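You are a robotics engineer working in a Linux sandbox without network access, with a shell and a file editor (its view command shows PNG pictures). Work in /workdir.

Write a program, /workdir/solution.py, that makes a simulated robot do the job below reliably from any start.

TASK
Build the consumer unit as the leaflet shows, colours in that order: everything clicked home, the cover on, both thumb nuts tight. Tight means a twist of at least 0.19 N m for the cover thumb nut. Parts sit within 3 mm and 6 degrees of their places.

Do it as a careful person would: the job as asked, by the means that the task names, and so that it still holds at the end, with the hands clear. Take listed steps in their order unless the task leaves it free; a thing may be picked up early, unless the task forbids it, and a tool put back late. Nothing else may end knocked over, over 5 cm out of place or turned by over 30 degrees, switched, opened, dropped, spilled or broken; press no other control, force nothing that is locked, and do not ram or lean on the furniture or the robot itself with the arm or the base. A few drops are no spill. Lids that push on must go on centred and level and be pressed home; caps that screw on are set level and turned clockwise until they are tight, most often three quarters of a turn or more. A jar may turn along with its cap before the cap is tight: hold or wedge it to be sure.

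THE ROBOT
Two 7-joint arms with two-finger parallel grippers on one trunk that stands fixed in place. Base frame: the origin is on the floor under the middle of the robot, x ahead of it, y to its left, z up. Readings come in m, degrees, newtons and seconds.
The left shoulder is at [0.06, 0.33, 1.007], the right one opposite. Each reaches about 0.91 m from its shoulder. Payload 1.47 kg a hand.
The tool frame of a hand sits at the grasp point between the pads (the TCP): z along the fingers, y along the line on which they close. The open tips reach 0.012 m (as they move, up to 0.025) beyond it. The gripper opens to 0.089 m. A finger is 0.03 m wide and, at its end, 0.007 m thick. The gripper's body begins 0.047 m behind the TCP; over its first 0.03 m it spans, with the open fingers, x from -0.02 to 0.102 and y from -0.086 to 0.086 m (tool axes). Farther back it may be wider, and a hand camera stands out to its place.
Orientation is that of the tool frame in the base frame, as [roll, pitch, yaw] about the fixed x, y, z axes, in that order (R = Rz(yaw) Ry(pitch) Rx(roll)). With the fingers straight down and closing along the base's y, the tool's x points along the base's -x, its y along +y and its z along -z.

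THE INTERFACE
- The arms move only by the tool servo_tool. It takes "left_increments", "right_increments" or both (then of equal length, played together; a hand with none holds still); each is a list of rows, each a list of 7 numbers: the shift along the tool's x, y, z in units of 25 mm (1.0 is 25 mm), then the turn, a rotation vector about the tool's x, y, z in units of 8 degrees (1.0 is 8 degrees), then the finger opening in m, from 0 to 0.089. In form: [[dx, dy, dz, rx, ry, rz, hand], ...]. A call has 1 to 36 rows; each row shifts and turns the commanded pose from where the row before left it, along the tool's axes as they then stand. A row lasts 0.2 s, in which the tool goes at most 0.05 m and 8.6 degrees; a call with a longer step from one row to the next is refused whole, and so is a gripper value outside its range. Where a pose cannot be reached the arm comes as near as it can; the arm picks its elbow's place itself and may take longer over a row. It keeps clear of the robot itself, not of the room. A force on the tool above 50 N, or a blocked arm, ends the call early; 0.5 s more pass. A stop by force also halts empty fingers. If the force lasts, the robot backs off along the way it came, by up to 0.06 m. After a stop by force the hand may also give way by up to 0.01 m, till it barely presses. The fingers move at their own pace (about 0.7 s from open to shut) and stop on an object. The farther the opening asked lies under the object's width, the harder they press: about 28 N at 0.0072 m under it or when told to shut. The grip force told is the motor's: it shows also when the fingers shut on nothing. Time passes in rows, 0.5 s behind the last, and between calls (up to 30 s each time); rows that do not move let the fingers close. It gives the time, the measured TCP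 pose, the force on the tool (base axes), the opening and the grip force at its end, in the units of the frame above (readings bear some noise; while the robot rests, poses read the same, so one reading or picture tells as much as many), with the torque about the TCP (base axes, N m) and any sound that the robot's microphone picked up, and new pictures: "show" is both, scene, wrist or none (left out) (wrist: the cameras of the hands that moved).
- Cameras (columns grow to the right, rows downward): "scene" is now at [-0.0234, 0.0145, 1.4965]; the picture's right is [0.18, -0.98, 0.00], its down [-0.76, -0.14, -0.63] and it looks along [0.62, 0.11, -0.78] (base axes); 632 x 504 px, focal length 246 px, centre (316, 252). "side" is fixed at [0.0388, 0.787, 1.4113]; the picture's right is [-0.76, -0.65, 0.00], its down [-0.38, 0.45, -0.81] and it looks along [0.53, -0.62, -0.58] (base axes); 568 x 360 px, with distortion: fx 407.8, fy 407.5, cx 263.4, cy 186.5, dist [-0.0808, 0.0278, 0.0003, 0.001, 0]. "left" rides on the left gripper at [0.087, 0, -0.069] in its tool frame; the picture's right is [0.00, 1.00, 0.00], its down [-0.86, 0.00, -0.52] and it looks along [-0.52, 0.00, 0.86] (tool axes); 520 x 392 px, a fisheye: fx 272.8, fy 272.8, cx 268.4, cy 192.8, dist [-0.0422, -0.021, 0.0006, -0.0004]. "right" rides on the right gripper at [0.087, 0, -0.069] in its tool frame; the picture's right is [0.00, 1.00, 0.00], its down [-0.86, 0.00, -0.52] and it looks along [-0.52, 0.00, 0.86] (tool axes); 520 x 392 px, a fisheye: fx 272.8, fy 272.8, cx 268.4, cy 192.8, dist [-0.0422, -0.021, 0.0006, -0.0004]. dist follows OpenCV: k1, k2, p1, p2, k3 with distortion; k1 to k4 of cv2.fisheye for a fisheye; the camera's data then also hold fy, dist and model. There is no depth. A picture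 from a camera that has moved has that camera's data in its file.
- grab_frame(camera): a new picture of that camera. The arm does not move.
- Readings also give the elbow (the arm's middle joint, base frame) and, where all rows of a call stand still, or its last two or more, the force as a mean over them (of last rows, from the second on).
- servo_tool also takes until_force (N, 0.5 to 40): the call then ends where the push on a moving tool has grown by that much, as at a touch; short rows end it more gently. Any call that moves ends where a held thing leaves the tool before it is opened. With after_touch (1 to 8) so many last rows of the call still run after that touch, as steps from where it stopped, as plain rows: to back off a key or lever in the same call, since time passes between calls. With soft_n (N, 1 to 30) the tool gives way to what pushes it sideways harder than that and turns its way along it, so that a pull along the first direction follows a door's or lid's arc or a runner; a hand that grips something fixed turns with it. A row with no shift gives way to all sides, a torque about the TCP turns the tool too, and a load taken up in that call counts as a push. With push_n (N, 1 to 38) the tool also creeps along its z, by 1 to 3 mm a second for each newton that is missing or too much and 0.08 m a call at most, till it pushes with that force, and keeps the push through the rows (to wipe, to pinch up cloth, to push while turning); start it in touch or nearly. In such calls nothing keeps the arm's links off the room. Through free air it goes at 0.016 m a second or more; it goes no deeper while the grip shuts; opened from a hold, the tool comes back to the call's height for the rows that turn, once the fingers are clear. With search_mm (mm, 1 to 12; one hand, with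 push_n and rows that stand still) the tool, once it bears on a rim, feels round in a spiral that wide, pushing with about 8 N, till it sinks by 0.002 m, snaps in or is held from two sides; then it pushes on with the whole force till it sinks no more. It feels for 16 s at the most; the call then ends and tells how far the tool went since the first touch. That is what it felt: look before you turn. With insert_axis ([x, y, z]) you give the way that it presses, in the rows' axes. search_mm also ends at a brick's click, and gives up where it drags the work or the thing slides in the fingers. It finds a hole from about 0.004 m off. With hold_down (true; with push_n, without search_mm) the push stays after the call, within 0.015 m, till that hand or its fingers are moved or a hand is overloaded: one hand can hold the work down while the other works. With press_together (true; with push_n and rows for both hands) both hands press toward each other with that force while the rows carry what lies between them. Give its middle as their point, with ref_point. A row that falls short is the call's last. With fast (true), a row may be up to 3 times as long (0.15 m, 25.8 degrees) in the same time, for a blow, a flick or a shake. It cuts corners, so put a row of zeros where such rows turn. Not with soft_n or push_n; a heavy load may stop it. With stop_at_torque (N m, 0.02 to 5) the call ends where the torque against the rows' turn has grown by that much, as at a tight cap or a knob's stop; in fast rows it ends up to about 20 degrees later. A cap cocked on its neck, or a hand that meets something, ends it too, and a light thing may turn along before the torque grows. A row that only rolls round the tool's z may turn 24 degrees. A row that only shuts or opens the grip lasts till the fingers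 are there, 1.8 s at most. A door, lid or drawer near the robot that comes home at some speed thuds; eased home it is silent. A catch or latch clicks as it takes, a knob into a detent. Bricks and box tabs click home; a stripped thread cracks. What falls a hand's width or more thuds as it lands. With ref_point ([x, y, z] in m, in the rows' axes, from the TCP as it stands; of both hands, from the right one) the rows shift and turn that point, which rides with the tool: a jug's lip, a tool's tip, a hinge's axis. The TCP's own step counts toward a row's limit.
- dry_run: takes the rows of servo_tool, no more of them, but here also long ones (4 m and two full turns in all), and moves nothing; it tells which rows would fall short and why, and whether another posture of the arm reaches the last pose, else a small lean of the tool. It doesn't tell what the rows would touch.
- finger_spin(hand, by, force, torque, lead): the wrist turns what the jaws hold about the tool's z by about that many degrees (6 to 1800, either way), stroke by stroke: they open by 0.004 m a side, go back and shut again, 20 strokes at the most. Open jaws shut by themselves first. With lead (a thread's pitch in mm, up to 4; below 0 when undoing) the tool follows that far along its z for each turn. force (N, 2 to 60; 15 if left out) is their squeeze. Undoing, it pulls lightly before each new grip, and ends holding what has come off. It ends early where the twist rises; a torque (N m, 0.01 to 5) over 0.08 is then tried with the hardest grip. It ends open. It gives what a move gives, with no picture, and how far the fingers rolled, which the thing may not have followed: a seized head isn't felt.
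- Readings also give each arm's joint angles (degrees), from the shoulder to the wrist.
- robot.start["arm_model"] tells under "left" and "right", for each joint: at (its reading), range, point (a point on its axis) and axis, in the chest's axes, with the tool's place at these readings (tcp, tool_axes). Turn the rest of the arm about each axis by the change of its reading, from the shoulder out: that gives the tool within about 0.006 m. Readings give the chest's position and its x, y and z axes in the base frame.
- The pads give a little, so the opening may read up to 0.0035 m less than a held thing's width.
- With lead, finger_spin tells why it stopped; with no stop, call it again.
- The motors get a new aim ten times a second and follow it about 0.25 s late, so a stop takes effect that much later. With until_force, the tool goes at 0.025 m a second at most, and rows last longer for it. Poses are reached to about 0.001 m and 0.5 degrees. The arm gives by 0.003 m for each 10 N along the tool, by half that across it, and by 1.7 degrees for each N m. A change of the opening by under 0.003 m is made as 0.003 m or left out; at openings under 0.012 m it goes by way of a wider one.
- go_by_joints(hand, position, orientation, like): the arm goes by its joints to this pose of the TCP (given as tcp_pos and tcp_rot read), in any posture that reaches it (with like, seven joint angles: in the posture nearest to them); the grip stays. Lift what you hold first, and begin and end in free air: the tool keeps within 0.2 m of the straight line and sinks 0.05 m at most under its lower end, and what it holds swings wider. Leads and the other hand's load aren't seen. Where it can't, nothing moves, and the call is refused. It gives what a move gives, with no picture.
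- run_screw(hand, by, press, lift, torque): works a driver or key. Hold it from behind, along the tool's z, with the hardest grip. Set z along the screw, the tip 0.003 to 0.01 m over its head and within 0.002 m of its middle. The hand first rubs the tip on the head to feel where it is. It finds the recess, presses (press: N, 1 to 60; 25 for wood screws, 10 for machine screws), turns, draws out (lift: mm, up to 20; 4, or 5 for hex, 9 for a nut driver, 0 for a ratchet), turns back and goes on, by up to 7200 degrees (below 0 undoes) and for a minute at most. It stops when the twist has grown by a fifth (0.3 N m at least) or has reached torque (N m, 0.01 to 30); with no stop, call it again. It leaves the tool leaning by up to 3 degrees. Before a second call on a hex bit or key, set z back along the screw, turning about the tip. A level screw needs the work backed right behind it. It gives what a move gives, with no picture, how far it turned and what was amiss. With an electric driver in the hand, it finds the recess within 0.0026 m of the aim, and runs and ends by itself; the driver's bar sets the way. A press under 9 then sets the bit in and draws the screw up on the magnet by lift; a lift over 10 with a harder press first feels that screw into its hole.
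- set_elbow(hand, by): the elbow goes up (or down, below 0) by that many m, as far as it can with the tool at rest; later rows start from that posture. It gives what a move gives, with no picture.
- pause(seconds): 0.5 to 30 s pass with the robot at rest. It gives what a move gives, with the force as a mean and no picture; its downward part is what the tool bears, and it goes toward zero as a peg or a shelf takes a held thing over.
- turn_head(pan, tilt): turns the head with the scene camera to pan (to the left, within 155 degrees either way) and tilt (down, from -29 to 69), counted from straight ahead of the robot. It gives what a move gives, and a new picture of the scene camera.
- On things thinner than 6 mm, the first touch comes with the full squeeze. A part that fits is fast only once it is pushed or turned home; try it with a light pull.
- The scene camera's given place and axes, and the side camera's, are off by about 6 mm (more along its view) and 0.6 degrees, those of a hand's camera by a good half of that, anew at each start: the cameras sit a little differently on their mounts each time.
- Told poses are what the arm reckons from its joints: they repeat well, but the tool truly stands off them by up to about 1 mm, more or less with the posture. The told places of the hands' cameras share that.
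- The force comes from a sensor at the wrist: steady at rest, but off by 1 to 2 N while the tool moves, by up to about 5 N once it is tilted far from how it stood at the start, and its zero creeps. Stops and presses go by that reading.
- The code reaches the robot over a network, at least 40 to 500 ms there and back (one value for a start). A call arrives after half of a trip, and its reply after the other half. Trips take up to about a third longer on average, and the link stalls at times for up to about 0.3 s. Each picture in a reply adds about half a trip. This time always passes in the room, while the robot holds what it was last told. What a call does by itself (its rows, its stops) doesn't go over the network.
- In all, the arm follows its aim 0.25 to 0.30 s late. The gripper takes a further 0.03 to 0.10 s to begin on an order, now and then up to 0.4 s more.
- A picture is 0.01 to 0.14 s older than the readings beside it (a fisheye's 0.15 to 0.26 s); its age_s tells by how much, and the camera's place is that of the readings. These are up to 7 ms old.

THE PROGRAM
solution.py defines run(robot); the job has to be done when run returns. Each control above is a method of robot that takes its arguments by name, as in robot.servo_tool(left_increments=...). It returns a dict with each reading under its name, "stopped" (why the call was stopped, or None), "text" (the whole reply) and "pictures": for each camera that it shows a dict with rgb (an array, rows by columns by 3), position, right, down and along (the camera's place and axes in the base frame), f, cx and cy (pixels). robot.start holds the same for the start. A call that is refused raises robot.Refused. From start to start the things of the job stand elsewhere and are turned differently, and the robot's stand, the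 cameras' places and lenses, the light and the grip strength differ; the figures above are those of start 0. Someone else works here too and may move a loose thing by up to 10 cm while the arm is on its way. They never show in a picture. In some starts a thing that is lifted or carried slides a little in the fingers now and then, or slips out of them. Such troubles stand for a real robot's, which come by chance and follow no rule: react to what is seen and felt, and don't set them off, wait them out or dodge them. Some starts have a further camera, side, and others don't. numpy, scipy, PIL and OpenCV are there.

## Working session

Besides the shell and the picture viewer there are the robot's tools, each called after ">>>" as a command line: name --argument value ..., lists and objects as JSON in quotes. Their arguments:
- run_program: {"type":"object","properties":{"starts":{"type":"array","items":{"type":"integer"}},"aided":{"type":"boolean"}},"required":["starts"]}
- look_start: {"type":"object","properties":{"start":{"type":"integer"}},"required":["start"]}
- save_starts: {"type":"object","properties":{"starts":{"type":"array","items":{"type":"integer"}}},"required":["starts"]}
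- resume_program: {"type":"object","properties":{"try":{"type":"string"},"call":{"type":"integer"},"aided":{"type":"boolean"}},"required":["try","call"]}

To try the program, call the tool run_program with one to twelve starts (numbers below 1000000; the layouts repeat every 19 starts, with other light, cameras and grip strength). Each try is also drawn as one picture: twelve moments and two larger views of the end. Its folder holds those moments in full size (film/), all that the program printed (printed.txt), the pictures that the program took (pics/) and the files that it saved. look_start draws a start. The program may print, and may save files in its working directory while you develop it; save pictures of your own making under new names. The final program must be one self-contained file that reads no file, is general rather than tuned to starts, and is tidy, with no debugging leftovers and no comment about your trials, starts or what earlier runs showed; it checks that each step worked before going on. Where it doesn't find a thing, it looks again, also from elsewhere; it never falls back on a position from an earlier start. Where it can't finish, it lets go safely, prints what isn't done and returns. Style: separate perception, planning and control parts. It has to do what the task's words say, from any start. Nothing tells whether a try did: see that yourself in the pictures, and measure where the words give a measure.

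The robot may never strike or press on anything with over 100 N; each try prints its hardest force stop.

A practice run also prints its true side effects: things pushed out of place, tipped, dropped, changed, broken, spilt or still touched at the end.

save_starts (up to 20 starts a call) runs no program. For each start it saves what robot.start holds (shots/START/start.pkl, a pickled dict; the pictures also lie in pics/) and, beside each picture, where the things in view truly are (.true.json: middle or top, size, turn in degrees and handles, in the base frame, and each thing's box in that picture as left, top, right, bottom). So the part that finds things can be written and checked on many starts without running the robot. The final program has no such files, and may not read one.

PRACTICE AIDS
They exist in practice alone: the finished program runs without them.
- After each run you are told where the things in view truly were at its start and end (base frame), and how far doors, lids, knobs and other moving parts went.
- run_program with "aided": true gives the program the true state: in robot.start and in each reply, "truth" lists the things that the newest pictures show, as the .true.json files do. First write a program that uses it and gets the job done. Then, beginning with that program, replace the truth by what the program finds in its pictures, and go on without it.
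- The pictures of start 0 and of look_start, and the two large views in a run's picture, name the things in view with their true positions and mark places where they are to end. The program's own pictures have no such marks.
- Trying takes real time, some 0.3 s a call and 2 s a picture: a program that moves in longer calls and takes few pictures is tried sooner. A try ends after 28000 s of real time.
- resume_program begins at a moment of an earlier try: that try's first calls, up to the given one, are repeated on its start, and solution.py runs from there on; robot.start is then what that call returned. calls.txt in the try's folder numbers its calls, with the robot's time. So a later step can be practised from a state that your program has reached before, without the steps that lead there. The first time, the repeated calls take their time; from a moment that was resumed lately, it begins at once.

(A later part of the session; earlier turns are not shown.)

```bash
cd /workdir && ls && wc -l src/*.py && cat src/a_geometry.py src/b_parts.py
```

```text
data
dev
pics
runs
shots
solution.py
src
src_024
src_025
src_027
start0
v
   192 src/a_geometry.py
   265 src/b_parts.py
   293 src/c_vision.py
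   287 src/d_search.py
   163 src/e_scene.py
   190 src/f_planning.py
   282 src/g_grasps.py
   245 src/h_control.py
   274 src/i_job.py
  2191 total
"""Assembles a consumer unit with a two-armed robot.

The file has five parts: geometry and part models, perception, planning, control, and the job itself.
Lengths are in millimetres, angles in degrees and poses are 4 x 4 matrices in the robot's base frame.
"""
import contextlib
import itertools
import re
from dataclasses import dataclass
from functools import lru_cache

import cv2
import numpy as np
from scipy.spatial.transform import Rotation

# ======================================================================================================
# Geometry
# ======================================================================================================

X, Y, Z = np.eye(3)


def shift(x=0.0, y=0.0, z=0.0):
    pose = np.eye(4)
    pose[:3, 3] = x, y, z
    return pose


def turn(axis, degrees=1.0):
    pose = np.eye(4)
    pose[:3, :3] = Rotation.from_rotvec(np.asarray(axis, float) * degrees, degrees=True).as_matrix()
    return pose


def nudge(values):
    """The pose given by a shift (first three values) and a rotation vector (last three)."""
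    return shift(*values[:3]) @ turn(values[3:])


def pose_from(position, axes):
    """A pose from a position and nearly orthogonal axes (columns)."""
    u, _, vt = np.linalg.svd(axes)
    pose = shift(*position)
    pose[:3, :3] = u @ vt
    return pose


def invert(pose):
    return np.linalg.inv(pose)


def carry(pose, points):
    """Points given in the frame of a pose, in the frame that the pose is given in."""
    return points @ np.swapaxes(pose[..., :3, :3], -1, -2) + pose[..., None, :3, 3]


def dot(a, b):
    return np.einsum('...i,...i', a, b)


def unit(vectors):
    return vectors / (np.linalg.norm(vectors, axis=-1, keepdims=True) + 1e-12)


def rotation_vector(pose):
    return Rotation.from_matrix(pose[..., :3, :3]).as_rotvec(degrees=True)


def apart(a, b):
    """Distance and angle between two poses."""
    between = invert(a) @ b
    return np.linalg.norm(between[:3, 3]), np.linalg.norm(rotation_vector(between))


def raised(pose, height):
    return shift(z=height) @ pose


def spun(pose, degrees):
    """A pose turned about the vertical through its own origin."""
    return shift(*pose[:3, 3]) @ turn(Z, degrees) @ shift(*-pose[:3, 3]) @ pose


def in_batches(function, items, size):
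    """A function of a long array, worked out piece by piece to spare memory."""
    return np.concatenate([function(items[first:first + size]) for first in range(0, max(len(items), 1), size)])


def grid(*axes):
    return np.stack(np.meshgrid(*axes, indexing='ij'), -1).reshape(-1, len(axes))


class Solid:
    """A convex solid of one colour between two parallel polygons with matching corners."""

    def __init__(self, lower, upper, colour):
        self.lower, self.upper, self.colour = np.array(lower, float), np.array(upper, float), colour
        self.corners = np.vstack([self.lower, self.upper])
        self.centre = self.corners.mean(0)
        self.radius = np.linalg.norm(self.corners - self.centre, axis=1).max()
        rim = np.roll(self.lower, -1, 0) - self.lower
        cap = np.cross(rim[0], rim[1])
        normals = unit(np.vstack([np.cross(rim, self.upper - self.lower), cap, cap]))
        anchors = np.vstack([self.lower, self.lower[0], self.upper[0]])
        self.normals = normals * np.sign(((anchors - self.centre) * normals).sum(1))[:, None]
        self.offsets = (self.normals * anchors).sum(1)

    def moved(self, pose):
        return Solid(carry(pose, self.lower), carry(pose, self.upper), self.colour)

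    def edges(self):
        pairs = [(ring, np.roll(ring, -1, 0)) for ring in (self.lower, self.upper)] + [(self.lower, self.upper)]
        return [edge for starts, ends in pairs for edge in zip(starts, ends)]

    def contains(self, points, margin=0.0):
        return (points @ self.normals.T < self.offsets + margin).all(-1)

    def cast(self, origins, rays):
        """Distance along each ray to the solid (infinite where it misses) and the normal there."""
        speed = self.normals @ rays.T
        speed[np.abs(speed) < 1e-9] = 1e-9
        reach = (self.offsets[:, None] - self.normals @ np.atleast_2d(origins).T) / speed
        entering = np.where(speed < 0, reach, -np.inf)
        entry, leave = entering.max(0), np.where(speed > 0, reach, np.inf).min(0)
        return np.where((entry < leave) & (entry > 0), entry, np.inf), self.normals[entering.argmax(0)]


def box(xs, ys, zs, colour):
    """A box from its three ranges; a single number stands for the range from minus that to plus that."""
    (x0, x1), (y0, y1) = ((-r, r) if np.isscalar(r) else r for r in (xs, ys))
    return Solid(*([(x0, y0, z), (x1, y0, z), (x1, y1, z), (x0, y1, z)] for z in zs), colour)


def drum(radii, zs, colour, at=(0, 0)):
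    """An upright cylinder, or a cone's frustum if two radii are given."""
    angles = np.arange(16) * np.pi / 8
    circle = np.c_[np.cos(angles), np.sin(angles)] * 1.013
    rings = [np.c_[circle * r + at, np.full(16, z)] for r, z in zip(np.broadcast_to(radii, 2), zs)]
    return Solid(*rings, colour)


def frame_of(outer, inner, zs, colour):
    """Four boxes round a rectangular opening; both rectangles are given as (x0, x1, y0, y1)."""
    (x0, x1, y0, y1), (u0, u1, v0, v1) = outer, inner
    return [box((x0, x1), (y0, v0), zs, colour), box((x0, x1), (v1, y1), zs, colour),
            box((x0, u0), (y0, y1), zs, colour), box((u1, x1), (y0, y1), zs, colour)]


class Shape:
    """A union of solids."""

    def __init__(self, solids):
        self.solids = solids
        self.corners = np.vstack([solid.corners for solid in solids])
        self.centre = (self.corners.min(0) + self.corners.max(0)) / 2
        self.radius = np.linalg.norm(self.corners - self.centre, axis=1).max()

    @lru_cache(maxsize=None)
    def edge_samples(self, spacing):
        """Points on the edges and the edges' directions there."""
        points, directions = [], []
        for start, end in (edge for solid in self.solids for edge in solid.edges()):
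            length = np.linalg.norm(end - start)
            if length > 0.8:
                count = max(1, round(length / spacing))
                points.append(start + np.outer((np.arange(count) + 0.5) / count, end - start))
                directions.append(np.tile((end - start) / length, (count, 1)))
        return np.vstack(points), np.vstack(directions)

    def contains(self, points, margin=0.0):
        return np.any([solid.contains(points, margin) for solid in self.solids], 0)

    def cast(self, origin, rays):
        """Distance, colour and normal of the first surface on each ray from one origin."""
        depth, colour, normal = np.full(len(rays), np.inf), np.zeros(len(rays), int), np.zeros((len(rays), 3))
        near = rays_towards(self, origin, rays)
        near_rays = rays[near]
        for solid in self.solids if len(near) else ():
            aimed = near[rays_towards(solid, origin, near_rays)]
            distance, facing = solid.cast(origin, rays[aimed])
            first = distance < depth[aimed] - 1e-6
            hit = aimed[first]
            depth[hit], colour[hit], normal[hit] = distance[first], solid.colour, facing[first]
        return depth, colour, normal


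def rays_towards(body, origin, rays):
    """Indices of the rays that meet a body's bounding sphere."""
    offset = body.centre - origin
    beyond = offset @ offset - body.radius ** 2
    return np.flatnonzero(rays @ offset > np.sqrt(beyond)) if beyond > 0 else np.arange(len(rays))


# ======================================================================================================
# Part models. Each has its origin in the middle of its underside. Seen from the robot, the fitted unit
# has x to the right and y away.
# ======================================================================================================

(TABLE, WHITE, GREY, DARK, BLACK, SHADOW, RED, ORANGE, BRASS, YELLOW, LIME, GREEN, BLUE, PURPLE,
 COPPER, SCREWS, NAVY, OLIVE) = range(18)

WAY_PITCH, RAIL_Y, FLOOR_Z, COVER_TOP = 18.0, -12.0, 7.6, 68.5
GROMMET_Z, BAR_Z, MODULE_Z, COVER_Z, BLANK_Z = 0.8, 7.6, 14.5, 26.4, 60.5
SHOULDER_Z, NOSE_Z, NOSE_Y = 49.5, 67.5, 22.4
GROMMET_HOLES = (-30.0, -75.0), (40.0, -75.0)
NEUTRAL_SEAT, EARTH_SEAT = (-78.0, 62.0), (28.0, 62.0)
STUDS = (-120.0, -72.0), (120.0, 66.0)
STUD_TOP = 78.5
YAWS = np.arange(0, 360, 15)


def base_shape():
    solids = [box(145, 95, (0, FLOOR_Z), WHITE), *frame_of((-145, 145, -95, 95), (-142, 142, -92, 92), (0, 26), WHITE),
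              box(117.3, (-29.5, 5.5), (FLOOR_Z, 18.5), GREY), box(115, (-20.8, -11.2), (18.5, 19), COPPER)]
    for side in (-1, 1):
        solids += [box(sorted((117.3 * side, 123.8 * side)), (-32, 8), (FLOOR_Z, 31), GREY),
                   box(sorted((145 * side, 163 * side)), 14, (0, 3), GREY)]
    for x, y in (NEUTRAL_SEAT, EARTH_SEAT):
        solids += frame_of((x - 43, x + 43, y - 10.4, y + 10.4), (x - 40.2, x + 40.2, y - 7.5, y + 7.5),
                           (FLOOR_Z, 13), WHITE)
    for stud in STUDS:
        solids += [drum(6, (FLOOR_Z, 65.5), WHITE, stud), drum(2, (65.5, STUD_TOP), BRASS, stud)]
    return Shape(solids + [drum(9.6, (FLOOR_Z, FLOOR_Z + 0.1), SHADOW, hole) for hole in GROMMET_HOLES])


def cover_shape():
    outline = (-145, 145, -95, 95)
    return Shape(frame_of(outline, (-117.3, 117.3, -34.7, 11.2), (39, 42), WHITE)
                 + frame_of(outline, (-142, 142, -92, 92), (0, 42), WHITE)
                 + [drum(3, (42, 42.1), SHADOW, stud) for stud in STUDS])


def module_shape(width, colour, toggle):
    half = width / 2
    solids = [box(half, 41, (5.5, SHOULDER_Z), WHITE), box(half, (17.7, 41), (0, SHOULDER_Z), WHITE),
              box(half, (-41, -17.7), (0, SHOULDER_Z), WHITE), box(half - 0.3, NOSE_Y, (SHOULDER_Z, NOSE_Z), colour),
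              box(half - 1.3, (8.3, 18.3), (NOSE_Z, NOSE_Z + 0.1), WHITE)]
    if toggle:
        return Shape(solids + [box(half - 2.8, (-14.5, -7.5), (NOSE_Z, 77), BLACK)])
    return Shape(solids + [box(6, (-14.5, -7.5), (NOSE_Z, NOSE_Z + 0.1), GREEN)])


def bar_shape(colour, shaded, distant=False):
    """A terminal bar. From a distance its screws blend with the brass."""
    screws = [drum(2.1, (23.7, 25.3), SCREWS, (x, 0)) for x in np.arange(-31.5, 32, 9)]
    return Shape([box(40, 7, (0, 15.8), colour), box(40, 7, (15.8, 15.9), shaded), box(37, 4.2, (15.9, 23.7), BRASS),
                  *([box(37, 4.2, (23.7, 23.8), SCREWS)] if distant else screws)])


def grommet_shape():
    return Shape([drum(9.3, (0, 7), BLACK), drum(13.5, (7, 15.5), BLACK), drum((13.5, 7), (15.5, 22), BLACK)])


def nut_shape():
    return Shape([drum(7, (0, 4), BRASS), drum(12.4, (4, 13.7), BRASS), drum(2.4, (13.7, 13.8), SHADOW)])


def blank_shape():
    return Shape([box(8.45, 22.7, (0, 9), GREY), box(8.6, 25.7, (9, 10.9), GREY), box(6.75, 13.8, (11.4, 19.6), GREY)])


def leaflet_shape():
    """The leaflet's stand, a leaning board on a floor flap, with the origin in the middle of its front edge."""
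    edges = [[(-210, y, z), (210, y, z), (210, y + 4, z), (-210, y + 4, z)] for y, z in ((0, 0), (141, 265))]
    return Shape([Solid(*edges, WHITE), box(210, (0, 195), (0, 2), WHITE)])


def finger_reach(opening):
    """How far the fingertips reach beyond the grasp point; the fingers swing on 55 mm links."""
    return np.sqrt(55 ** 2 - (opening / 2 - 8) ** 2) - 29.1


@lru_cache(maxsize=64)
def finger_shape(opening, margin=0.0):
    """Both fingers with their links, in the tool frame."""
    tip, half, solids = finger_reach(opening), opening / 2, []
    for side in (-1, 1):
        def across(inner, outer):
            return sorted((side * (inner - margin), side * (outer + margin)))
        solids += [box(15 + margin, across(half, half + 7), (tip - 14 - margin, tip + margin), BLACK),
                   box(16 + margin, across(half, half + 12.5), (tip - 42, tip - 14 + margin), BLACK)]
        rings = [[(x * (17 + margin), y, z) for x, y in zip((-1, 1, 1, -1), np.repeat(across(half, half + out), 2))]
                 for z, out in ((tip - 53, 49), (tip - 36, 16))]
        solids += [Solid(*rings, BLACK), box(17 + margin, across(min(half, 20), half + 49), (-70, tip - 53), BLACK)]
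    return Shape(solids)


@dataclass(eq=False)
class Hold:
    """Two opposite faces that the pads can take, given as the box between them and the axis across them."""
    axis: int
    low: tuple
    high: tuple
    final: bool = False     # whether the part may be fitted by it
    cost: float = 0.0


@dataclass(eq=False)
class Fitting:
    """How a part goes to its place, in heights above that place."""
    entry: float            # where it is still free
    mouth: float            # where a light push leaves it at the most if it has found the way in
    push: float             # that push, in newtons
    ring: float = 1.0       # how far from the first try the next ones lie
    pad: tuple = None       # where a finger may press on it; None if it does not click home
    sidestep: float = 0.0   # how far it keeps from its neighbour on the left on its way down to the entry
    bias: float = 0.0       # how far in y it is aimed from its place, to the side from which it slides in


@dataclass(eq=False)
class Kind:
    """What is known of a sort of part beforehand."""
    name: str
    shape: Shape
    holds: tuple = ()
    fitting: Fitting = None
    symmetry: int = 360     # the turn about its own z that leaves it the same; 0 if it is round
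    tilts: tuple = ()       # the turns from upright into the other ways in which it is laid out
    falls: tuple = ()       # the turns into the ways in which it lies only after a fall
    distant: Shape = None   # how it looks from a distance, if not like its shape

    def __post_init__(self):
        self.rests = []
        for tilt in (np.eye(4), *self.tilts, *self.falls):
            x, y, _ = carry(tilt, self.shape.centre)[0] * (tilt[2, 2] < 0.5)
            self.rests.append(shift(-x, -y, -carry(tilt, self.shape.corners)[:, 2].min()) @ tilt)


@dataclass(eq=False)
class Thing:
    """A part, or the leaflet, and where it is believed to be."""
    kind: Kind
    pose: np.ndarray = None
    fitted: bool = False

    def cast(self, origin, rays):
        local = invert(self.pose)
        return self.kind.shape.cast(local[:3, :3] @ origin + local[:3, 3], rays @ local[:3, :3].T)

    @property
    def centre(self):
        return carry(self.pose, self.kind.shape.centre)[0]

    @property
    def rest(self):
        """The index of the rest of its kind that it lies in."""
        return int(np.argmax([rest[2, :3] @ self.pose[2, :3] for rest in self.kind.rests]))

    def lies_flat(self, level):
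        """Whether it is in one of its rests on the table."""
        return np.allclose(self.pose[2], self.kind.rests[self.rest][2] + [0, 0, 0, level], atol=0.02)


def alike(kind, pose):
    """The poses in which a part looks the same as at this one."""
    return np.array([pose @ turn(Z, yaw) for yaw in (range(0, 360, kind.symmetry) if kind.symmetry else YAWS)])


class Relief:
    """The heights of some things as seen from above, and of the walls round the table if it is given."""
    CORNER, SIZE = np.array([100.0, -900.0]), np.array([1100.0, 1800.0])
    BACK_WALL, SIDE_WALL_GAP = 980.0, 85.0

    def __init__(self, things, table=None):
        self.slabs, self.maps = [], {}
        for solid, pose in ((solid, thing.pose) for thing in things for solid in thing.kind.shape.solids):
            lower, upper = carry(pose, solid.lower), carry(pose, solid.upper)
            shares = np.linspace(0, 1, 2 + int(np.linalg.norm(upper[0] - lower[0]) / 50) ** 2)
            rings = [lower + share * (upper - lower) for share in shares]
            self.slabs += [np.vstack(pair) for pair in zip(rings, rings[1:])]
        if table is not None:
            self.slabs += [box(*ranges, (0, 1500), TABLE).corners for ranges in
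                           (((self.BACK_WALL, 1200), 900), ((100, 1200), (-900, table[:, 1].min() - self.SIDE_WALL_GAP)))]
        self.slabs.sort(key=lambda slab: slab[:, 2].max())

    def heights(self, points, margin):
        """The greatest height within a margin round each point; zero where there is nothing."""
        cell = max(0.5, margin / 6)
        if margin not in self.maps:
            image = np.zeros((self.SIZE / cell).astype(int)[::-1], np.float32)
            for slab in self.slabs:
                hull = cv2.convexHull(((slab[:, :2] - self.CORNER) / cell * 16 - 8).astype(np.int32))
                cv2.fillConvexPoly(image, hull, slab[:, 2].max(), shift=4)
                cv2.polylines(image, [hull], True, slab[:, 2].max(), max(1, round(2 * margin / cell) - 1), shift=4)
            self.maps[margin] = image
        image = self.maps[margin]
        columns, rows = (((points[..., i] - self.CORNER[i]) / cell).astype(int) for i in (0, 1))
        return image[rows.clip(0, len(image) - 1), columns.clip(0, image.shape[1] - 1)]

    def headroom(self, points, margin):
        """For each set of points, how far it could sink before it comes within a margin of anything."""
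        return (points[..., 2] - self.heights(points, margin)).min(-1)

    def headroom_at(self, poses, points, margin):
        """The headroom of some points that are carried to each of some poses."""
        return in_batches(lambda some: self.headroom(carry(some, points), margin), poses, 100)


def module_kind(name, width, colour, toggle=True):
    half = width / 2
    holds = (Hold(1, (-half, -NOSE_Y, SHOULDER_Z), (half, NOSE_Y, NOSE_Z), final=True),
             Hold(1, (-half, -41, 15), (half, 41, SHOULDER_Z), cost=0.3),
             Hold(0, (-half, -22, 30), (half, 22, NOSE_Z), cost=0.3),
             Hold(2, (-half, 24, 0), (half, 41, SHOULDER_Z), cost=1.5),
             Hold(2, (-half, -41, 0), (half, -24, SHOULDER_Z), cost=1.5))
    return Kind(name, module_shape(width, colour, toggle), holds, Fitting(15, 6.0, 14, 1.2, (0, 11, NOSE_Z), 2.5, -0.7),
                tilts=(turn(Y, 90), turn(Y, -90)), falls=(turn(X, 90), turn(X, -90)))


def bar_kind(name, *colours):
    holds = (Hold(1, (-22, -7, 0), (22, 7, 16), final=True),
             Hold(0, (-40, -7, 0), (40, 7, 16), final=True, cost=0.5),
             Hold(2, (-22, -4.5, 0), (22, 4.5, 24.5)))
    return Kind(name, bar_shape(*colours), holds, Fitting(11, 4.4, 8, 1.5, (0, 0, 25.3)), 180,
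                tilts=(turn(X, 90),), falls=(turn(X, 180),), distant=bar_shape(*colours, True))


TUMBLED = (turn(Y, 90), turn(Y, 180))
BASE = Kind('base', base_shape())
LEAFLET = Kind('leaflet', leaflet_shape())
COVER = Kind('cover', cover_shape(), (Hold(0, (117.3, -28, 12), (145, 8, 33), final=True),
                                      Hold(0, (-145, -28, 12), (-117.3, 8, 33)),
                                      Hold(1, (-16, -95, 12), (16, -34.7, 33))), Fitting(21, 3.0, 6))
MAIN_SWITCH = module_kind('main switch', 35.3, RED)
SURGE = module_kind('surge module', 17.6, ORANGE, toggle=False)
EARTH_LEAKAGE = module_kind('earth leakage module', 35.3, DARK)
PURPLE_BREAKER = module_kind('purple breaker', 17.6, PURPLE)
BLUE_BREAKER = module_kind('blue breaker', 17.6, BLUE)
YELLOW_BREAKER = module_kind('yellow breaker', 17.6, YELLOW)
GREEN_BREAKER = module_kind('green breaker', 17.6, GREEN)
NEUTRAL_BAR = bar_kind('neutral bar', BLUE, NAVY)
EARTH_BAR = bar_kind('earth bar', LIME, OLIVE)
GROMMET = Kind('cable grommet', grommet_shape(), (Hold(1, (-6, -13.4, 7), (6, 13.4, 15.5), final=True),),
               Fitting(12, 5.9, 14, 1.7, (0, 0, 22)), 0, falls=TUMBLED)
NUT = Kind('thumb nut', nut_shape(), (Hold(1, (-6, -12, 4), (6, 12, 14), final=True),),
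           Fitting(14, 7.5, 6), 0, falls=TUMBLED)
BLANK = Kind('blanking plate', blank_shape(), (Hold(1, (-6.75, -13.9, 11), (6.75, 13.9, 19.6), final=True),
                                               Hold(0, (-8.6, -20, 0), (8.6, 20, 11), cost=0.3),
                                               Hold(1, (-8.6, -25.7, 7), (8.6, 25.7, 11), cost=1.0)),
             Fitting(12, 7.0, 14, 1.2, (0, 0, 19.6), 1.0), 180, falls=TUMBLED)
MODULES = (MAIN_SWITCH, SURGE, EARTH_LEAKAGE, PURPLE_BREAKER, BLUE_BREAKER, YELLOW_BREAKER, GREEN_BREAKER)


def way(number, height):
    return shift(WAY_PITCH * (number - 7), RAIL_Y, height)


# The leaflet's steps in their order: each part and its place in the frame of the base.
BUILD = (*((GROMMET, shift(*hole, GROMMET_Z)) for hole in GROMMET_HOLES),
         (NEUTRAL_BAR, shift(*NEUTRAL_SEAT, BAR_Z)), (EARTH_BAR, shift(*EARTH_SEAT, BAR_Z)),
         (MAIN_SWITCH, way(1.5, MODULE_Z)), (SURGE, way(3, MODULE_Z)), (EARTH_LEAKAGE, way(4.5, MODULE_Z)),
         (PURPLE_BREAKER, way(6, MODULE_Z)), (PURPLE_BREAKER, way(7, MODULE_Z)), (BLUE_BREAKER, way(8, MODULE_Z)),
         (YELLOW_BREAKER, way(9, MODULE_Z)), (GREEN_BREAKER, way(10, MODULE_Z)), (GREEN_BREAKER, way(11, MODULE_Z)),
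         (COVER, shift(z=COVER_Z)),
         *((NUT, shift(*stud, COVER_TOP)) for stud in STUDS),
         (BLANK, way(12, BLANK_Z)), (BLANK, way(13, BLANK_Z)))
```

```bash
cd /workdir && cat src/h_control.py
```

```text
# ======================================================================================================
# Control: one hand
# ======================================================================================================

ROWS_PER_CALL, ROW_UNITS, SQUEEZE = 36, np.repeat([25.0, 8.0], 3), 9.0


class Trouble(Exception):
    """A step did not go as planned."""


def subdivide(poses, stride, twist):
    """The same path in steps no longer than a stride and a twist. A repeated pose stays as a pause."""
    path = [poses[0]]
    for start, end in zip(poses, poses[1:]):
        between, (distance, angle) = invert(start) @ end, apart(start, end)
        count = max(1, int(np.ceil(max(distance / stride, angle / twist) - 1e-6)))
        motion = np.append(between[:3, 3], rotation_vector(between))
        path += [start @ nudge(motion * (index + 1) / count) for index in range(count)]
    return path


class Hand:
    """An arm with its gripper and camera. Its aim is the commanded pose, its pose the measured one."""

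    def __init__(self, robot, side, readings):
        self.robot, self.side, self.camera = robot, side, None
        self.latched = False    # whether the last thing heard was a part clicking home
        self.pops = 0           # how often a part has been heard to come loose
        self.note(readings)
        self.aim, self.opening = self.pose, self.gap

    def note(self, reply):
        position, angles, gap, self.force, self.torque, self.joints = (
            np.array(reply[f'{self.side}_{name}'])
            for name in ('tcp_pos', 'tcp_rot', 'finger_gap', 'ft_force', 'torque', 'joint angles'))
        self.pose = pose_from(position * 1000, Rotation.from_euler('xyz', angles, degrees=True).as_matrix())
        self.gap, lines = float(gap) * 1000, reply['text'].splitlines()
        self.stopped = reply['stopped'] or next((line for line in lines if 'out of reach' in line), None)
        for sound in re.findall('snap|click|pop', ' '.join(line for line in lines if line.startswith('heard'))):
            self.latched = sound != 'pop'
            self.pops += sound == 'pop'
        return reply

    def height_over(self, pose):
        return self.pose[2, 3] - pose[2, 3]

    def increments(self, path):
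        """The rows for a path. The arm takes shifts in tenths of a millimetre, so each makes up for the last."""
        rows, pose = [], path[0]
        for end in path[1:]:
            step = invert(pose) @ end
            motion = np.append(step[:3, 3].round(1), rotation_vector(step).round(2))
            rows.append([*(motion / ROW_UNITS).tolist(), float(np.clip(self.opening, 0, WIDEST_OPENING)) / 1000])
            pose = pose @ nudge(motion)
        return {f'{self.side}_increments': rows}

    def follow(self, poses, stride=36.0, twist=7.5, **options):
        """Goes through some poses; returns whether it came to the end."""
        path = subdivide([self.aim, *poses], stride, twist)
        for first in range(0, len(path) - 1, ROWS_PER_CALL):
            piece = path[first:first + ROWS_PER_CALL + 1]
            self.note(self.robot.servo_tool(**self.increments(piece), **options))
            self.aim = self.pose if self.stopped else piece[-1]
            if self.stopped:
                return False
        return True

    def move(self, poses, stride=36.0, tolerance=2.0):
        """Goes through some poses in free air, and corrects what it misses the last one by."""
        for tries_left in (2, 1, 0) if len(poses) else ():
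            if not self.follow(poses, stride):
                raise Trouble(self.stopped)
            miss = max(apart(self.pose, self.aim) * np.array([1, 2]))
            if miss < (tolerance if tries_left else 3):
                return
            if not tries_left:
                raise Trouble('the hand does not get to its aim')
            poses, self.aim = [self.aim] * 2, self.pose

    def swing(self, tool, joints, splits=2):
        """Goes by its joints to a pose in a given posture. A way that is refused is gone in pieces, or by rows."""
        angles = Rotation.from_matrix(tool[:3, :3]).as_euler('xyz', degrees=True)
        try:
            self.note(self.robot.go_by_joints(hand=self.side, position=(tool[:3, 3] / 1000).tolist(),
                                              orientation=angles.tolist(), like=joints.tolist()))
        except self.robot.Refused:
            way = np.linspace(self.joints, joints, 5)
            tools = link_poses(self.side, way)[:, 7]
            if splits:
                self.swing(tools[2], way[2], splits - 1)
                return self.swing(tool, joints, splits - 1)
            self.follow([*tools[1:-1], tool])
        self.aim = self.pose if self.stopped else tool
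        if self.stopped:
            raise Trouble(self.stopped)

    def feel(self, poses, force, stride=5.0):
        """Goes through some poses till it meets a force; returns whether it did."""
        if not self.follow(poses, stride, until_force=force) and not re.search('was asked|its limit', self.stopped):
            raise Trouble(self.stopped)
        return bool(self.stopped)

    def set_fingers(self, opening):
        self.opening = opening
        self.follow([self.aim])

    def holds(self, width):
        return self.opening < width and abs(self.gap - width) < 2.5

    def snap(self):
        """A picture of the hand's camera, with the fingers' gap."""
        reply = self.note(self.robot.servo_tool(**self.increments([self.aim] * 3), show='wrist'))
        return reply['pictures'][self.side], self.gap

    def look(self):
        return View(self.camera, *self.snap())


# ======================================================================================================
# Control: taking parts, setting them down and fitting them
# ======================================================================================================

FIRM_PUSH = 39.0
TIGHT_TORQUE, THREAD_PITCH, MOST_STROKES = 0.27, 0.8, 40


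def pick_up(hand, way_down, width):
    """Lowers the open fingers round a part and squeezes it."""
    if hand.feel(way_down, 5) and hand.height_over(way_down[-1]) > 1.5:
        raise Trouble('the fingers met something on their way down')
    hand.set_fingers(width - SQUEEZE)
    if not hand.holds(width):
        raise Trouble('the fingers did not close on the part')


def set_down(hand, way_down):
    """Lowers a held part till it touches the table, which it should a little under the end of a way."""
    if not hand.feel(way_down, 5):
        hand.feel([raised(way_down[-1], -16)], 3, stride=1.5)
    elif hand.height_over(way_down[-1]) > 4:
        raise Trouble('something lies where the part was to be set down')


def press(hand, force, way):
    """Pushes along a way till it meets a force, and eases off."""
    if not hand.feel([shift(*way) @ hand.aim], force, stride=1.0):
        hand.follow([hand.pose])


def bear_down(hand, force):
    """Pushes down on what the tool touches. The arm gives most along the tool, so its aim leans that way too."""
    along = hand.aim[:3, 2]
    press(hand, force, -30 * unit(Z + 0.7 * along[2] * along))


def click_home(hand, seat, fitting, tries):
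    """Pushes a held part down into its seat. Returns whether it clicked; if not, it is in the seat's mouth."""
    hand.latched = False
    for above in tries @ seat:
        hand.move([above] * 2, stride=5, tolerance=0.9)
        press(hand, fitting.push, -(fitting.entry + 10) * Z)
        if 0 < hand.height_over(seat) - fitting.mouth < 1.6:
            bear_down(hand, 1.7 * fitting.push)
        if hand.height_over(seat) < fitting.mouth:
            bear_down(hand, FIRM_PUSH)
            return hand.latched
        hand.follow([raised(hand.aim, -hand.height_over(above))], stride=5)
    raise Trouble('the part does not go into its seat')


def press_home(hand, tool):
    """Presses on a part with the shut fingers; tool is their pose when it is home. Returns whether it clicked."""
    hand.latched = False
    hand.set_fingers(0)
    hand.move([raised(tool, 12)])
    press(hand, 10, -20 * Z)
    bear_down(hand, FIRM_PUSH)
    return hand.latched


def lower_over(hand, seat, fitting, tries):
    """Lowers a held part over what it has to slip over, feeling round if it comes to rest too high."""
    for above in tries @ seat:
        hand.move([above] * 2, stride=5, tolerance=0.7)
        hand.feel([raised(above, -fitting.entry - 4)], fitting.push, stride=1.5)
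        if hand.height_over(seat) < fitting.mouth:
            return
        hand.follow([raised(hand.aim, -hand.height_over(above))], stride=5)
    raise Trouble('the part does not go down to its place')


class Screwing:
    """Turns a held nut down its stud in strokes. The tool may lean, so it swings round the stud, not round itself."""

    def __init__(self, hand, seat, stud, width):
        self.hand, self.seat, self.stud, self.width = hand, seat, stud, width
        self.angle, self.height = 0.0, hand.height_over(seat)

    def pose(self, angle, height):
        return shift(*self.stud, height) @ turn(Z, angle) @ shift(*-self.stud) @ self.seat

    def turn_to(self, angle, sink=0.0, **options):
        """Swings to an angle; returns whether it came there."""
        count = max(1, int(np.ceil(abs(angle - self.angle) / 7)))
        steps = np.linspace((self.angle, self.height), (angle, max(self.height - sink, 0.3)), count + 1)[1:]
        arrived = self.hand.follow([self.pose(*step) for step in steps], **options)
        self.angle, self.height = rotation_vector(self.hand.aim @ invert(self.seat))[2], steps[-1, 1]
        if not arrived and 'torque grew' not in self.hand.stopped:
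            raise Trouble(self.hand.stopped)
        return arrived

    def twist(self):
        """The torque about the stud that holds the nut back."""
        lever = (self.hand.pose[:3, 3] - np.append(self.stud, 0)) / 1000
        return self.hand.torque[2] + np.cross(lever, self.hand.force)[2]

    def tighten(self, idle, readings):
        """Goes on in small steps to the end of the stroke; returns whether the nut got tight."""
        while self.angle > -NUT_STROKE / 2 + 1:
            self.turn_to(self.angle - 4)
            readings.append(self.twist() - idle)
            if np.mean(readings[-2:]) > TIGHT_TORQUE or np.sum(np.array(readings) > 0.8 * TIGHT_TORQUE) > 5:
                return True
        return False

    def run(self, tries):
        hand, half, readings = self.hand, NUT_STROKE / 2, [0.0]
        self.turn_to(half)
        idle = self.twist()
        lower_over(hand, self.pose(half, 0), NUT.fitting, tries)
        self.height = hand.height_over(self.seat) - 1
        for _ in range(MOST_STROKES):
            if not self.turn_to(-half, THREAD_PITCH * NUT_STROKE / 360, stop_at_torque=0.08):
                if self.tighten(idle, readings):
                    return
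            hand.set_fingers(opening_for(self.width))
            self.turn_to(half)
            idle = self.twist()
            hand.set_fingers(self.width - SQUEEZE)
            if not hand.holds(self.width):
                raise Trouble('the nut has left its stud')
        raise Trouble('the nut does not get tight')
```

```bash
cd /workdir && cat src/i_job.py
```

```text
# ======================================================================================================
# The job
# ======================================================================================================

SURVEY = {'left': ((510, 470), (740, 420), (740, 140), (510, 270), (510, 70)),
          'right': ((510, -430), (740, -380), (740, -140), (510, -250), (510, -70))}
TALLEST_PART, STEPS_PER_PART = 84.0, 14
ROOM_FOR_THE_LOST = Kind('room over the unit for a part that may have fallen on it', Shape([box(160, 110, (0, 125), WHITE)]))


def viewpoint(side, target, distance, yaw=0.0, tilt=0.0):
    """The tool pose from which the camera looks at a point, or the nearest one within reach."""
    tool = turn(Z, yaw) @ turn(Y, tilt) @ turn(X, 180)
    return within_reach(side, shift(*target - carry(tool @ CAMERA_ON_TOOL, distance * Z)[0]) @ tool, margin=10)


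class Assembly:
    """Builds the unit, one step of the leaflet after the other. One hand works at a time; the other is parked."""

    def __init__(self, robot):
        readings = robot.pause(seconds=0.5)
        self.hands = {side: Hand(robot, side, readings) for side in SHOULDERS}
        self.scene = Scene()
        self.hand = None    # the hand at work
        self.held = None    # the step for which it has closed on a part

    # ------------------------------------------------------------------------------ moving about

    def airspace(self, opening=0, over_all=False):
        """The free air for the working hand with what it holds, also once its fingers are at another opening."""
        scene, held = self.scene, self.held
        load = [*hand_points(round(max(self.hand.opening, 0))), *hand_points(round(opening))]
        things = scene.known(held and held.part)
        if held:
            load.append(carry(invert(held.grasp.tool), held.part.kind.shape.edge_samples(8)[0]))
        if scene.lost:
            things.append(Thing(ROOM_FOR_THE_LOST, scene.base.pose))
        return Airspace(self.hand.side, Relief(things, scene.table), scene.level + TALLEST_PART * over_all, np.vstack(load))

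    def fly(self, tool, airspace):
        """Takes the working hand through the air to a pose, by way of its parking place if need be."""
        hand = self.hand
        flight = airspace.flight(hand.joints, hand.aim, tool)
        if flight is None:
            parking = PARKING[hand.side]
            if tool is parking or not airspace.flight(Posture(hand.side, parking).joints(), parking, tool):
                raise Trouble('there is no way through the air')
            self.fly(parking, airspace)
            return self.fly(tool, airspace)
        up, joints, down = flight
        hand.move(up, stride=25)
        hand.swing(down[0], joints)
        hand.move(down[1:])

    def use(self, side):
        if self.hand is not self.hands[side]:
            self.park()
            self.hand = self.hands[side]
        return self.hand

    def park(self):
        if self.hand is not None:
            self.fly(PARKING[self.hand.side], self.airspace(over_all=True))
            self.hand = None

    # ------------------------------------------------------------------------------ looking

    def photograph(self, side, tools):
        """Views from as many of some poses as the hand can get to."""
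        hand, shots = self.use(side), []
        for tool in tools:
            with contextlib.suppress(Trouble):
                airspace = self.airspace(over_all=True)
                self.fly(airspace.above(tool), airspace)
                if hand.opening > 0:
                    hand.set_fingers(0)
                shots.append(hand.snap())
        hand.camera = hand.camera or Camera([picture for picture, _ in shots])
        return [View(hand.camera, *shot) for shot in shots]

    def overview(self, side, spots, yaw=0.0):
        targets = [np.array([*spot, self.scene.level]) for spot in spots]
        return self.photograph(side, [viewpoint(side, target, 330, yaw, -31 * (yaw == 0)) for target in targets])

    def circle(self, side, target, distance):
        """Views of a point from four sides."""
        bearing = np.degrees(np.arctan2(*(target - SHOULDERS[side])[1::-1]))
        return self.photograph(side, [viewpoint(side, target, distance, bearing + roll) for roll in (-125, -50, 50, 125)])

    def survey(self):
        """Looks at the whole table, and at the base from all round."""
        scene, views = self.scene, []
        for side, hand in self.hands.items():
            hand.swing(PARKING[side], Posture(side, PARKING[side]).joints())
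        for side in SURVEY:
            views += self.overview(side, SURVEY[side])
        if not scene.find_base(views):
            raise Trouble('the base is not to be seen')
        for side in reversed(SURVEY):
            views += self.circle(side, scene.base.pose[:3, 3], 270)
        if not scene.calibrate(views):
            raise Trouble('the base does not look as it should')
        scene.find_missing(views)

    def look_closely(self, part, views, area, last):
        """Finds a part that may have fallen, first roughly in some views and then from close by."""
        scene = self.scene
        scene.find_fallen(part, views, area, last)
        rough = Thing(part.kind, last if part.pose is None else part.pose)
        side = min(SHOULDERS, key=lambda side: abs(rough.centre[1] - SHOULDERS[side][1]) - 200 * (self.hands[side] is self.hand))
        views = self.circle(side, rough.centre, 200 + part.kind.shape.radius / 2) + best_views(views, rough.centre, 2)
        slack = 50 + part.kind.shape.radius
        scene.find_fallen(part, views, rough.centre[:2] + np.array([[-slack], [slack]]), rough.pose)

    def find_again(self, thing):
        """Looks for a thing: round where it was last, then all over the table, then from other sides."""
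        scene, views = self.scene, []
        last = scene.lost.setdefault(thing, scene.base.pose)
        spots = sorted(((side, spot) for side in SURVEY for spot in SURVEY[side]),
                       key=lambda item: np.linalg.norm(item[1] - last[:2, 3]))
        for batch, yaw, area in ((spots[:3], 0, last[:2, 3] + [[-170], [170]]), (spots[3:], 0, WORK_AREA),
                                 (spots, 70, WORK_AREA), (spots, -70, WORK_AREA)):
            if thing.pose is not None:
                break
            for side in sorted({side for side, _ in batch}, key=lambda side: self.hands[side] is not self.hand):
                views += self.overview(side, [spot for owner, spot in batch if owner == side], yaw)
            scene.forget_gone(views)
            scene.find_missing(views, area)
            self.look_closely(thing, views[-10:], area, last)
        del scene.lost[thing]

    # ------------------------------------------------------------------------------ one step

    def take(self, step):
        """Looks at a part from close by and takes it. Returns False if things no longer lie as planned."""
        scene, part, grasp, hand = self.scene, step.part, step.grasp, self.use(step.side)
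        before, opening = part.pose, opening_for(grasp.width)
        lookout = self.airspace(opening).above(step.source @ grasp.tool @ shift(z=-HOVER))
        self.fly(lookout, self.airspace(opening, over_all=apart(hand.aim, lookout)[0] > 150))
        hand.set_fingers(opening)
        scene.check(hand.look(), part)
        if scene.lost or max(apart(before, part.pose)) > 4:
            return False
        tool, airspace = part.pose @ invert(before) @ step.source @ grasp.tool, self.airspace(opening)
        self.fly(airspace.above(tool), airspace)
        self.held = step
        pick_up(hand, airspace.way_down(hand.aim, tool), grasp.width)
        return True

    def carry_to(self, tool):
        """Carries the held part to above a pose of the tool, and returns the free air."""
        airspace = self.airspace()
        self.fly(airspace.above(tool), airspace)
        if not self.hand.holds(self.held.grasp.width):
            raise Trouble('the part has slipped out of the fingers')
        return airspace

    def let_go(self, pose):
        self.hand.set_fingers(opening_for(self.held.grasp.width))
        self.held.part.pose, self.held = pose, None

    def put_down(self, pose):
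        tool = pose @ self.held.grasp.tool
        airspace = self.carry_to(tool)
        set_down(self.hand, airspace.way_down(self.hand.aim, raised(tool, 6)))
        self.let_go(pose)

    def install(self, step):
        scene, hand, kind, fitting = self.scene, self.hand, step.part.kind, step.part.kind.fitting
        place = invert(scene.base.pose) @ step.target
        airspace = self.carry_to(step.target @ step.grasp.tool)
        view = hand.look()
        grip = scene.track_in_hand(step.part, view, step.grasp)
        if grip is None:
            raise Trouble('the part has turned in the fingers')
        scene.track_base(view)
        goal = scene.base.pose @ place
        seat = goal @ grip
        entry = shift(*fitting.sidestep * scene.base.pose[:3, 0]) @ raised(seat, fitting.entry)
        way_down = airspace.way_down(hand.aim, entry)
        hand.move(way_down[:1] * 2)
        if hand.feel(way_down, 6):
            raise Trouble('the part met something above its place')
        tries, fast = plan_tries(fitting, scene.base.pose), True
        if kind is COVER:
            lower_over(hand, seat, fitting, tries)
        elif kind is NUT:
            Screwing(hand, seat, goal[:2, 3], step.grasp.width).run(tries)
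        else:
            fast = click_home(hand, seat, fitting, tries)
        self.let_go(goal)
        if not (fast or self.press_on(step.part) or self.press_on(step.part)):
            raise Trouble('the part does not click home')
        step.part.fitted = True

    def press_on(self, part):
        """Presses on a part that stands in its seat, and returns whether it clicked."""
        side, tool = plan_press(part, self.scene.base.pose, self.hand.side)
        hand, airspace = self.use(side), self.airspace()
        self.fly(airspace.above(tool), airspace)
        return press_home(hand, tool)

    def secure(self, place):
        """If parts have been heard to come loose, presses on those round a place till as many have clicked again."""
        scene, pops = self.scene, sum(hand.pops for hand in self.hands.values())
        row = [part for part in scene.parts if part.fitted and part.kind in (*MODULES, BLANK)]
        for part in sorted(row, key=lambda part: apart(part.pose, scene.base.pose @ place)[0])[:5]:
            if pops > 0:
                with contextlib.suppress(Trouble):
                    pops -= self.press_on(part)
        for hand in self.hands.values():
            hand.pops = 0

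    def empty_hand(self):
        """After trouble: puts a part that is still held back where it came from, and has it looked for."""
        step, hand = self.held, self.hand
        if step is not None:
            if hand.holds(step.grasp.width):
                self.put_down(step.source)
            else:
                self.let_go(step.source if hand.opening > step.grasp.width else hand.pose @ invert(step.grasp.tool))
                airspace = self.airspace()
                hand.move(airspace.climb(hand.aim, airspace.above(hand.aim)[2, 3])[1:])
            self.scene.lose(step.part)

    # ------------------------------------------------------------------------------ the whole

    def fit(self, kind, place):
        """Brings one part of a kind to a place in the base, in as many steps as that takes."""
        scene, banned = self.scene, []
        for _ in range(STEPS_PER_PART):
            step = None
            try:
                self.empty_hand()
                while scene.lost:
                    self.find_again(next(iter(scene.lost)))
                if all(part.pose is None for part in scene.loose(kind)):
                    self.find_again(scene.loose(kind)[0])
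                step = choose_step(scene, kind, scene.base.pose @ place, banned)
                if step is None:
                    break
                if self.take(step):
                    if step.final:
                        return self.install(step)
                    self.put_down(step.target)
                    if not Thing(step.part.kind, step.source).lies_flat(scene.level):
                        scene.lose(step.part)
            except Trouble:
                if step is not None:
                    banned.append(step.source @ step.grasp.tool)
        raise Trouble(f'the {kind.name} could not be brought to its place')

    def build(self):
        if self.scene.table is None:
            self.survey()
        for kind, place in BUILD[len(BUILD) - len(self.scene.loose()):]:
            self.fit(kind, place)
            self.secure(place)

    def stand_back(self):
        for action in (self.empty_hand, self.empty_hand, self.park):
            with contextlib.suppress(Trouble):
                action()


def run(robot):
    assembly = Assembly(robot)
    try:
        assembly.build()
    except Trouble as trouble:
        print(f'Stopped, as {trouble}. Not fitted:', ', '.join(part.kind.name for part in assembly.scene.loose()))
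    assembly.stand_back()
```

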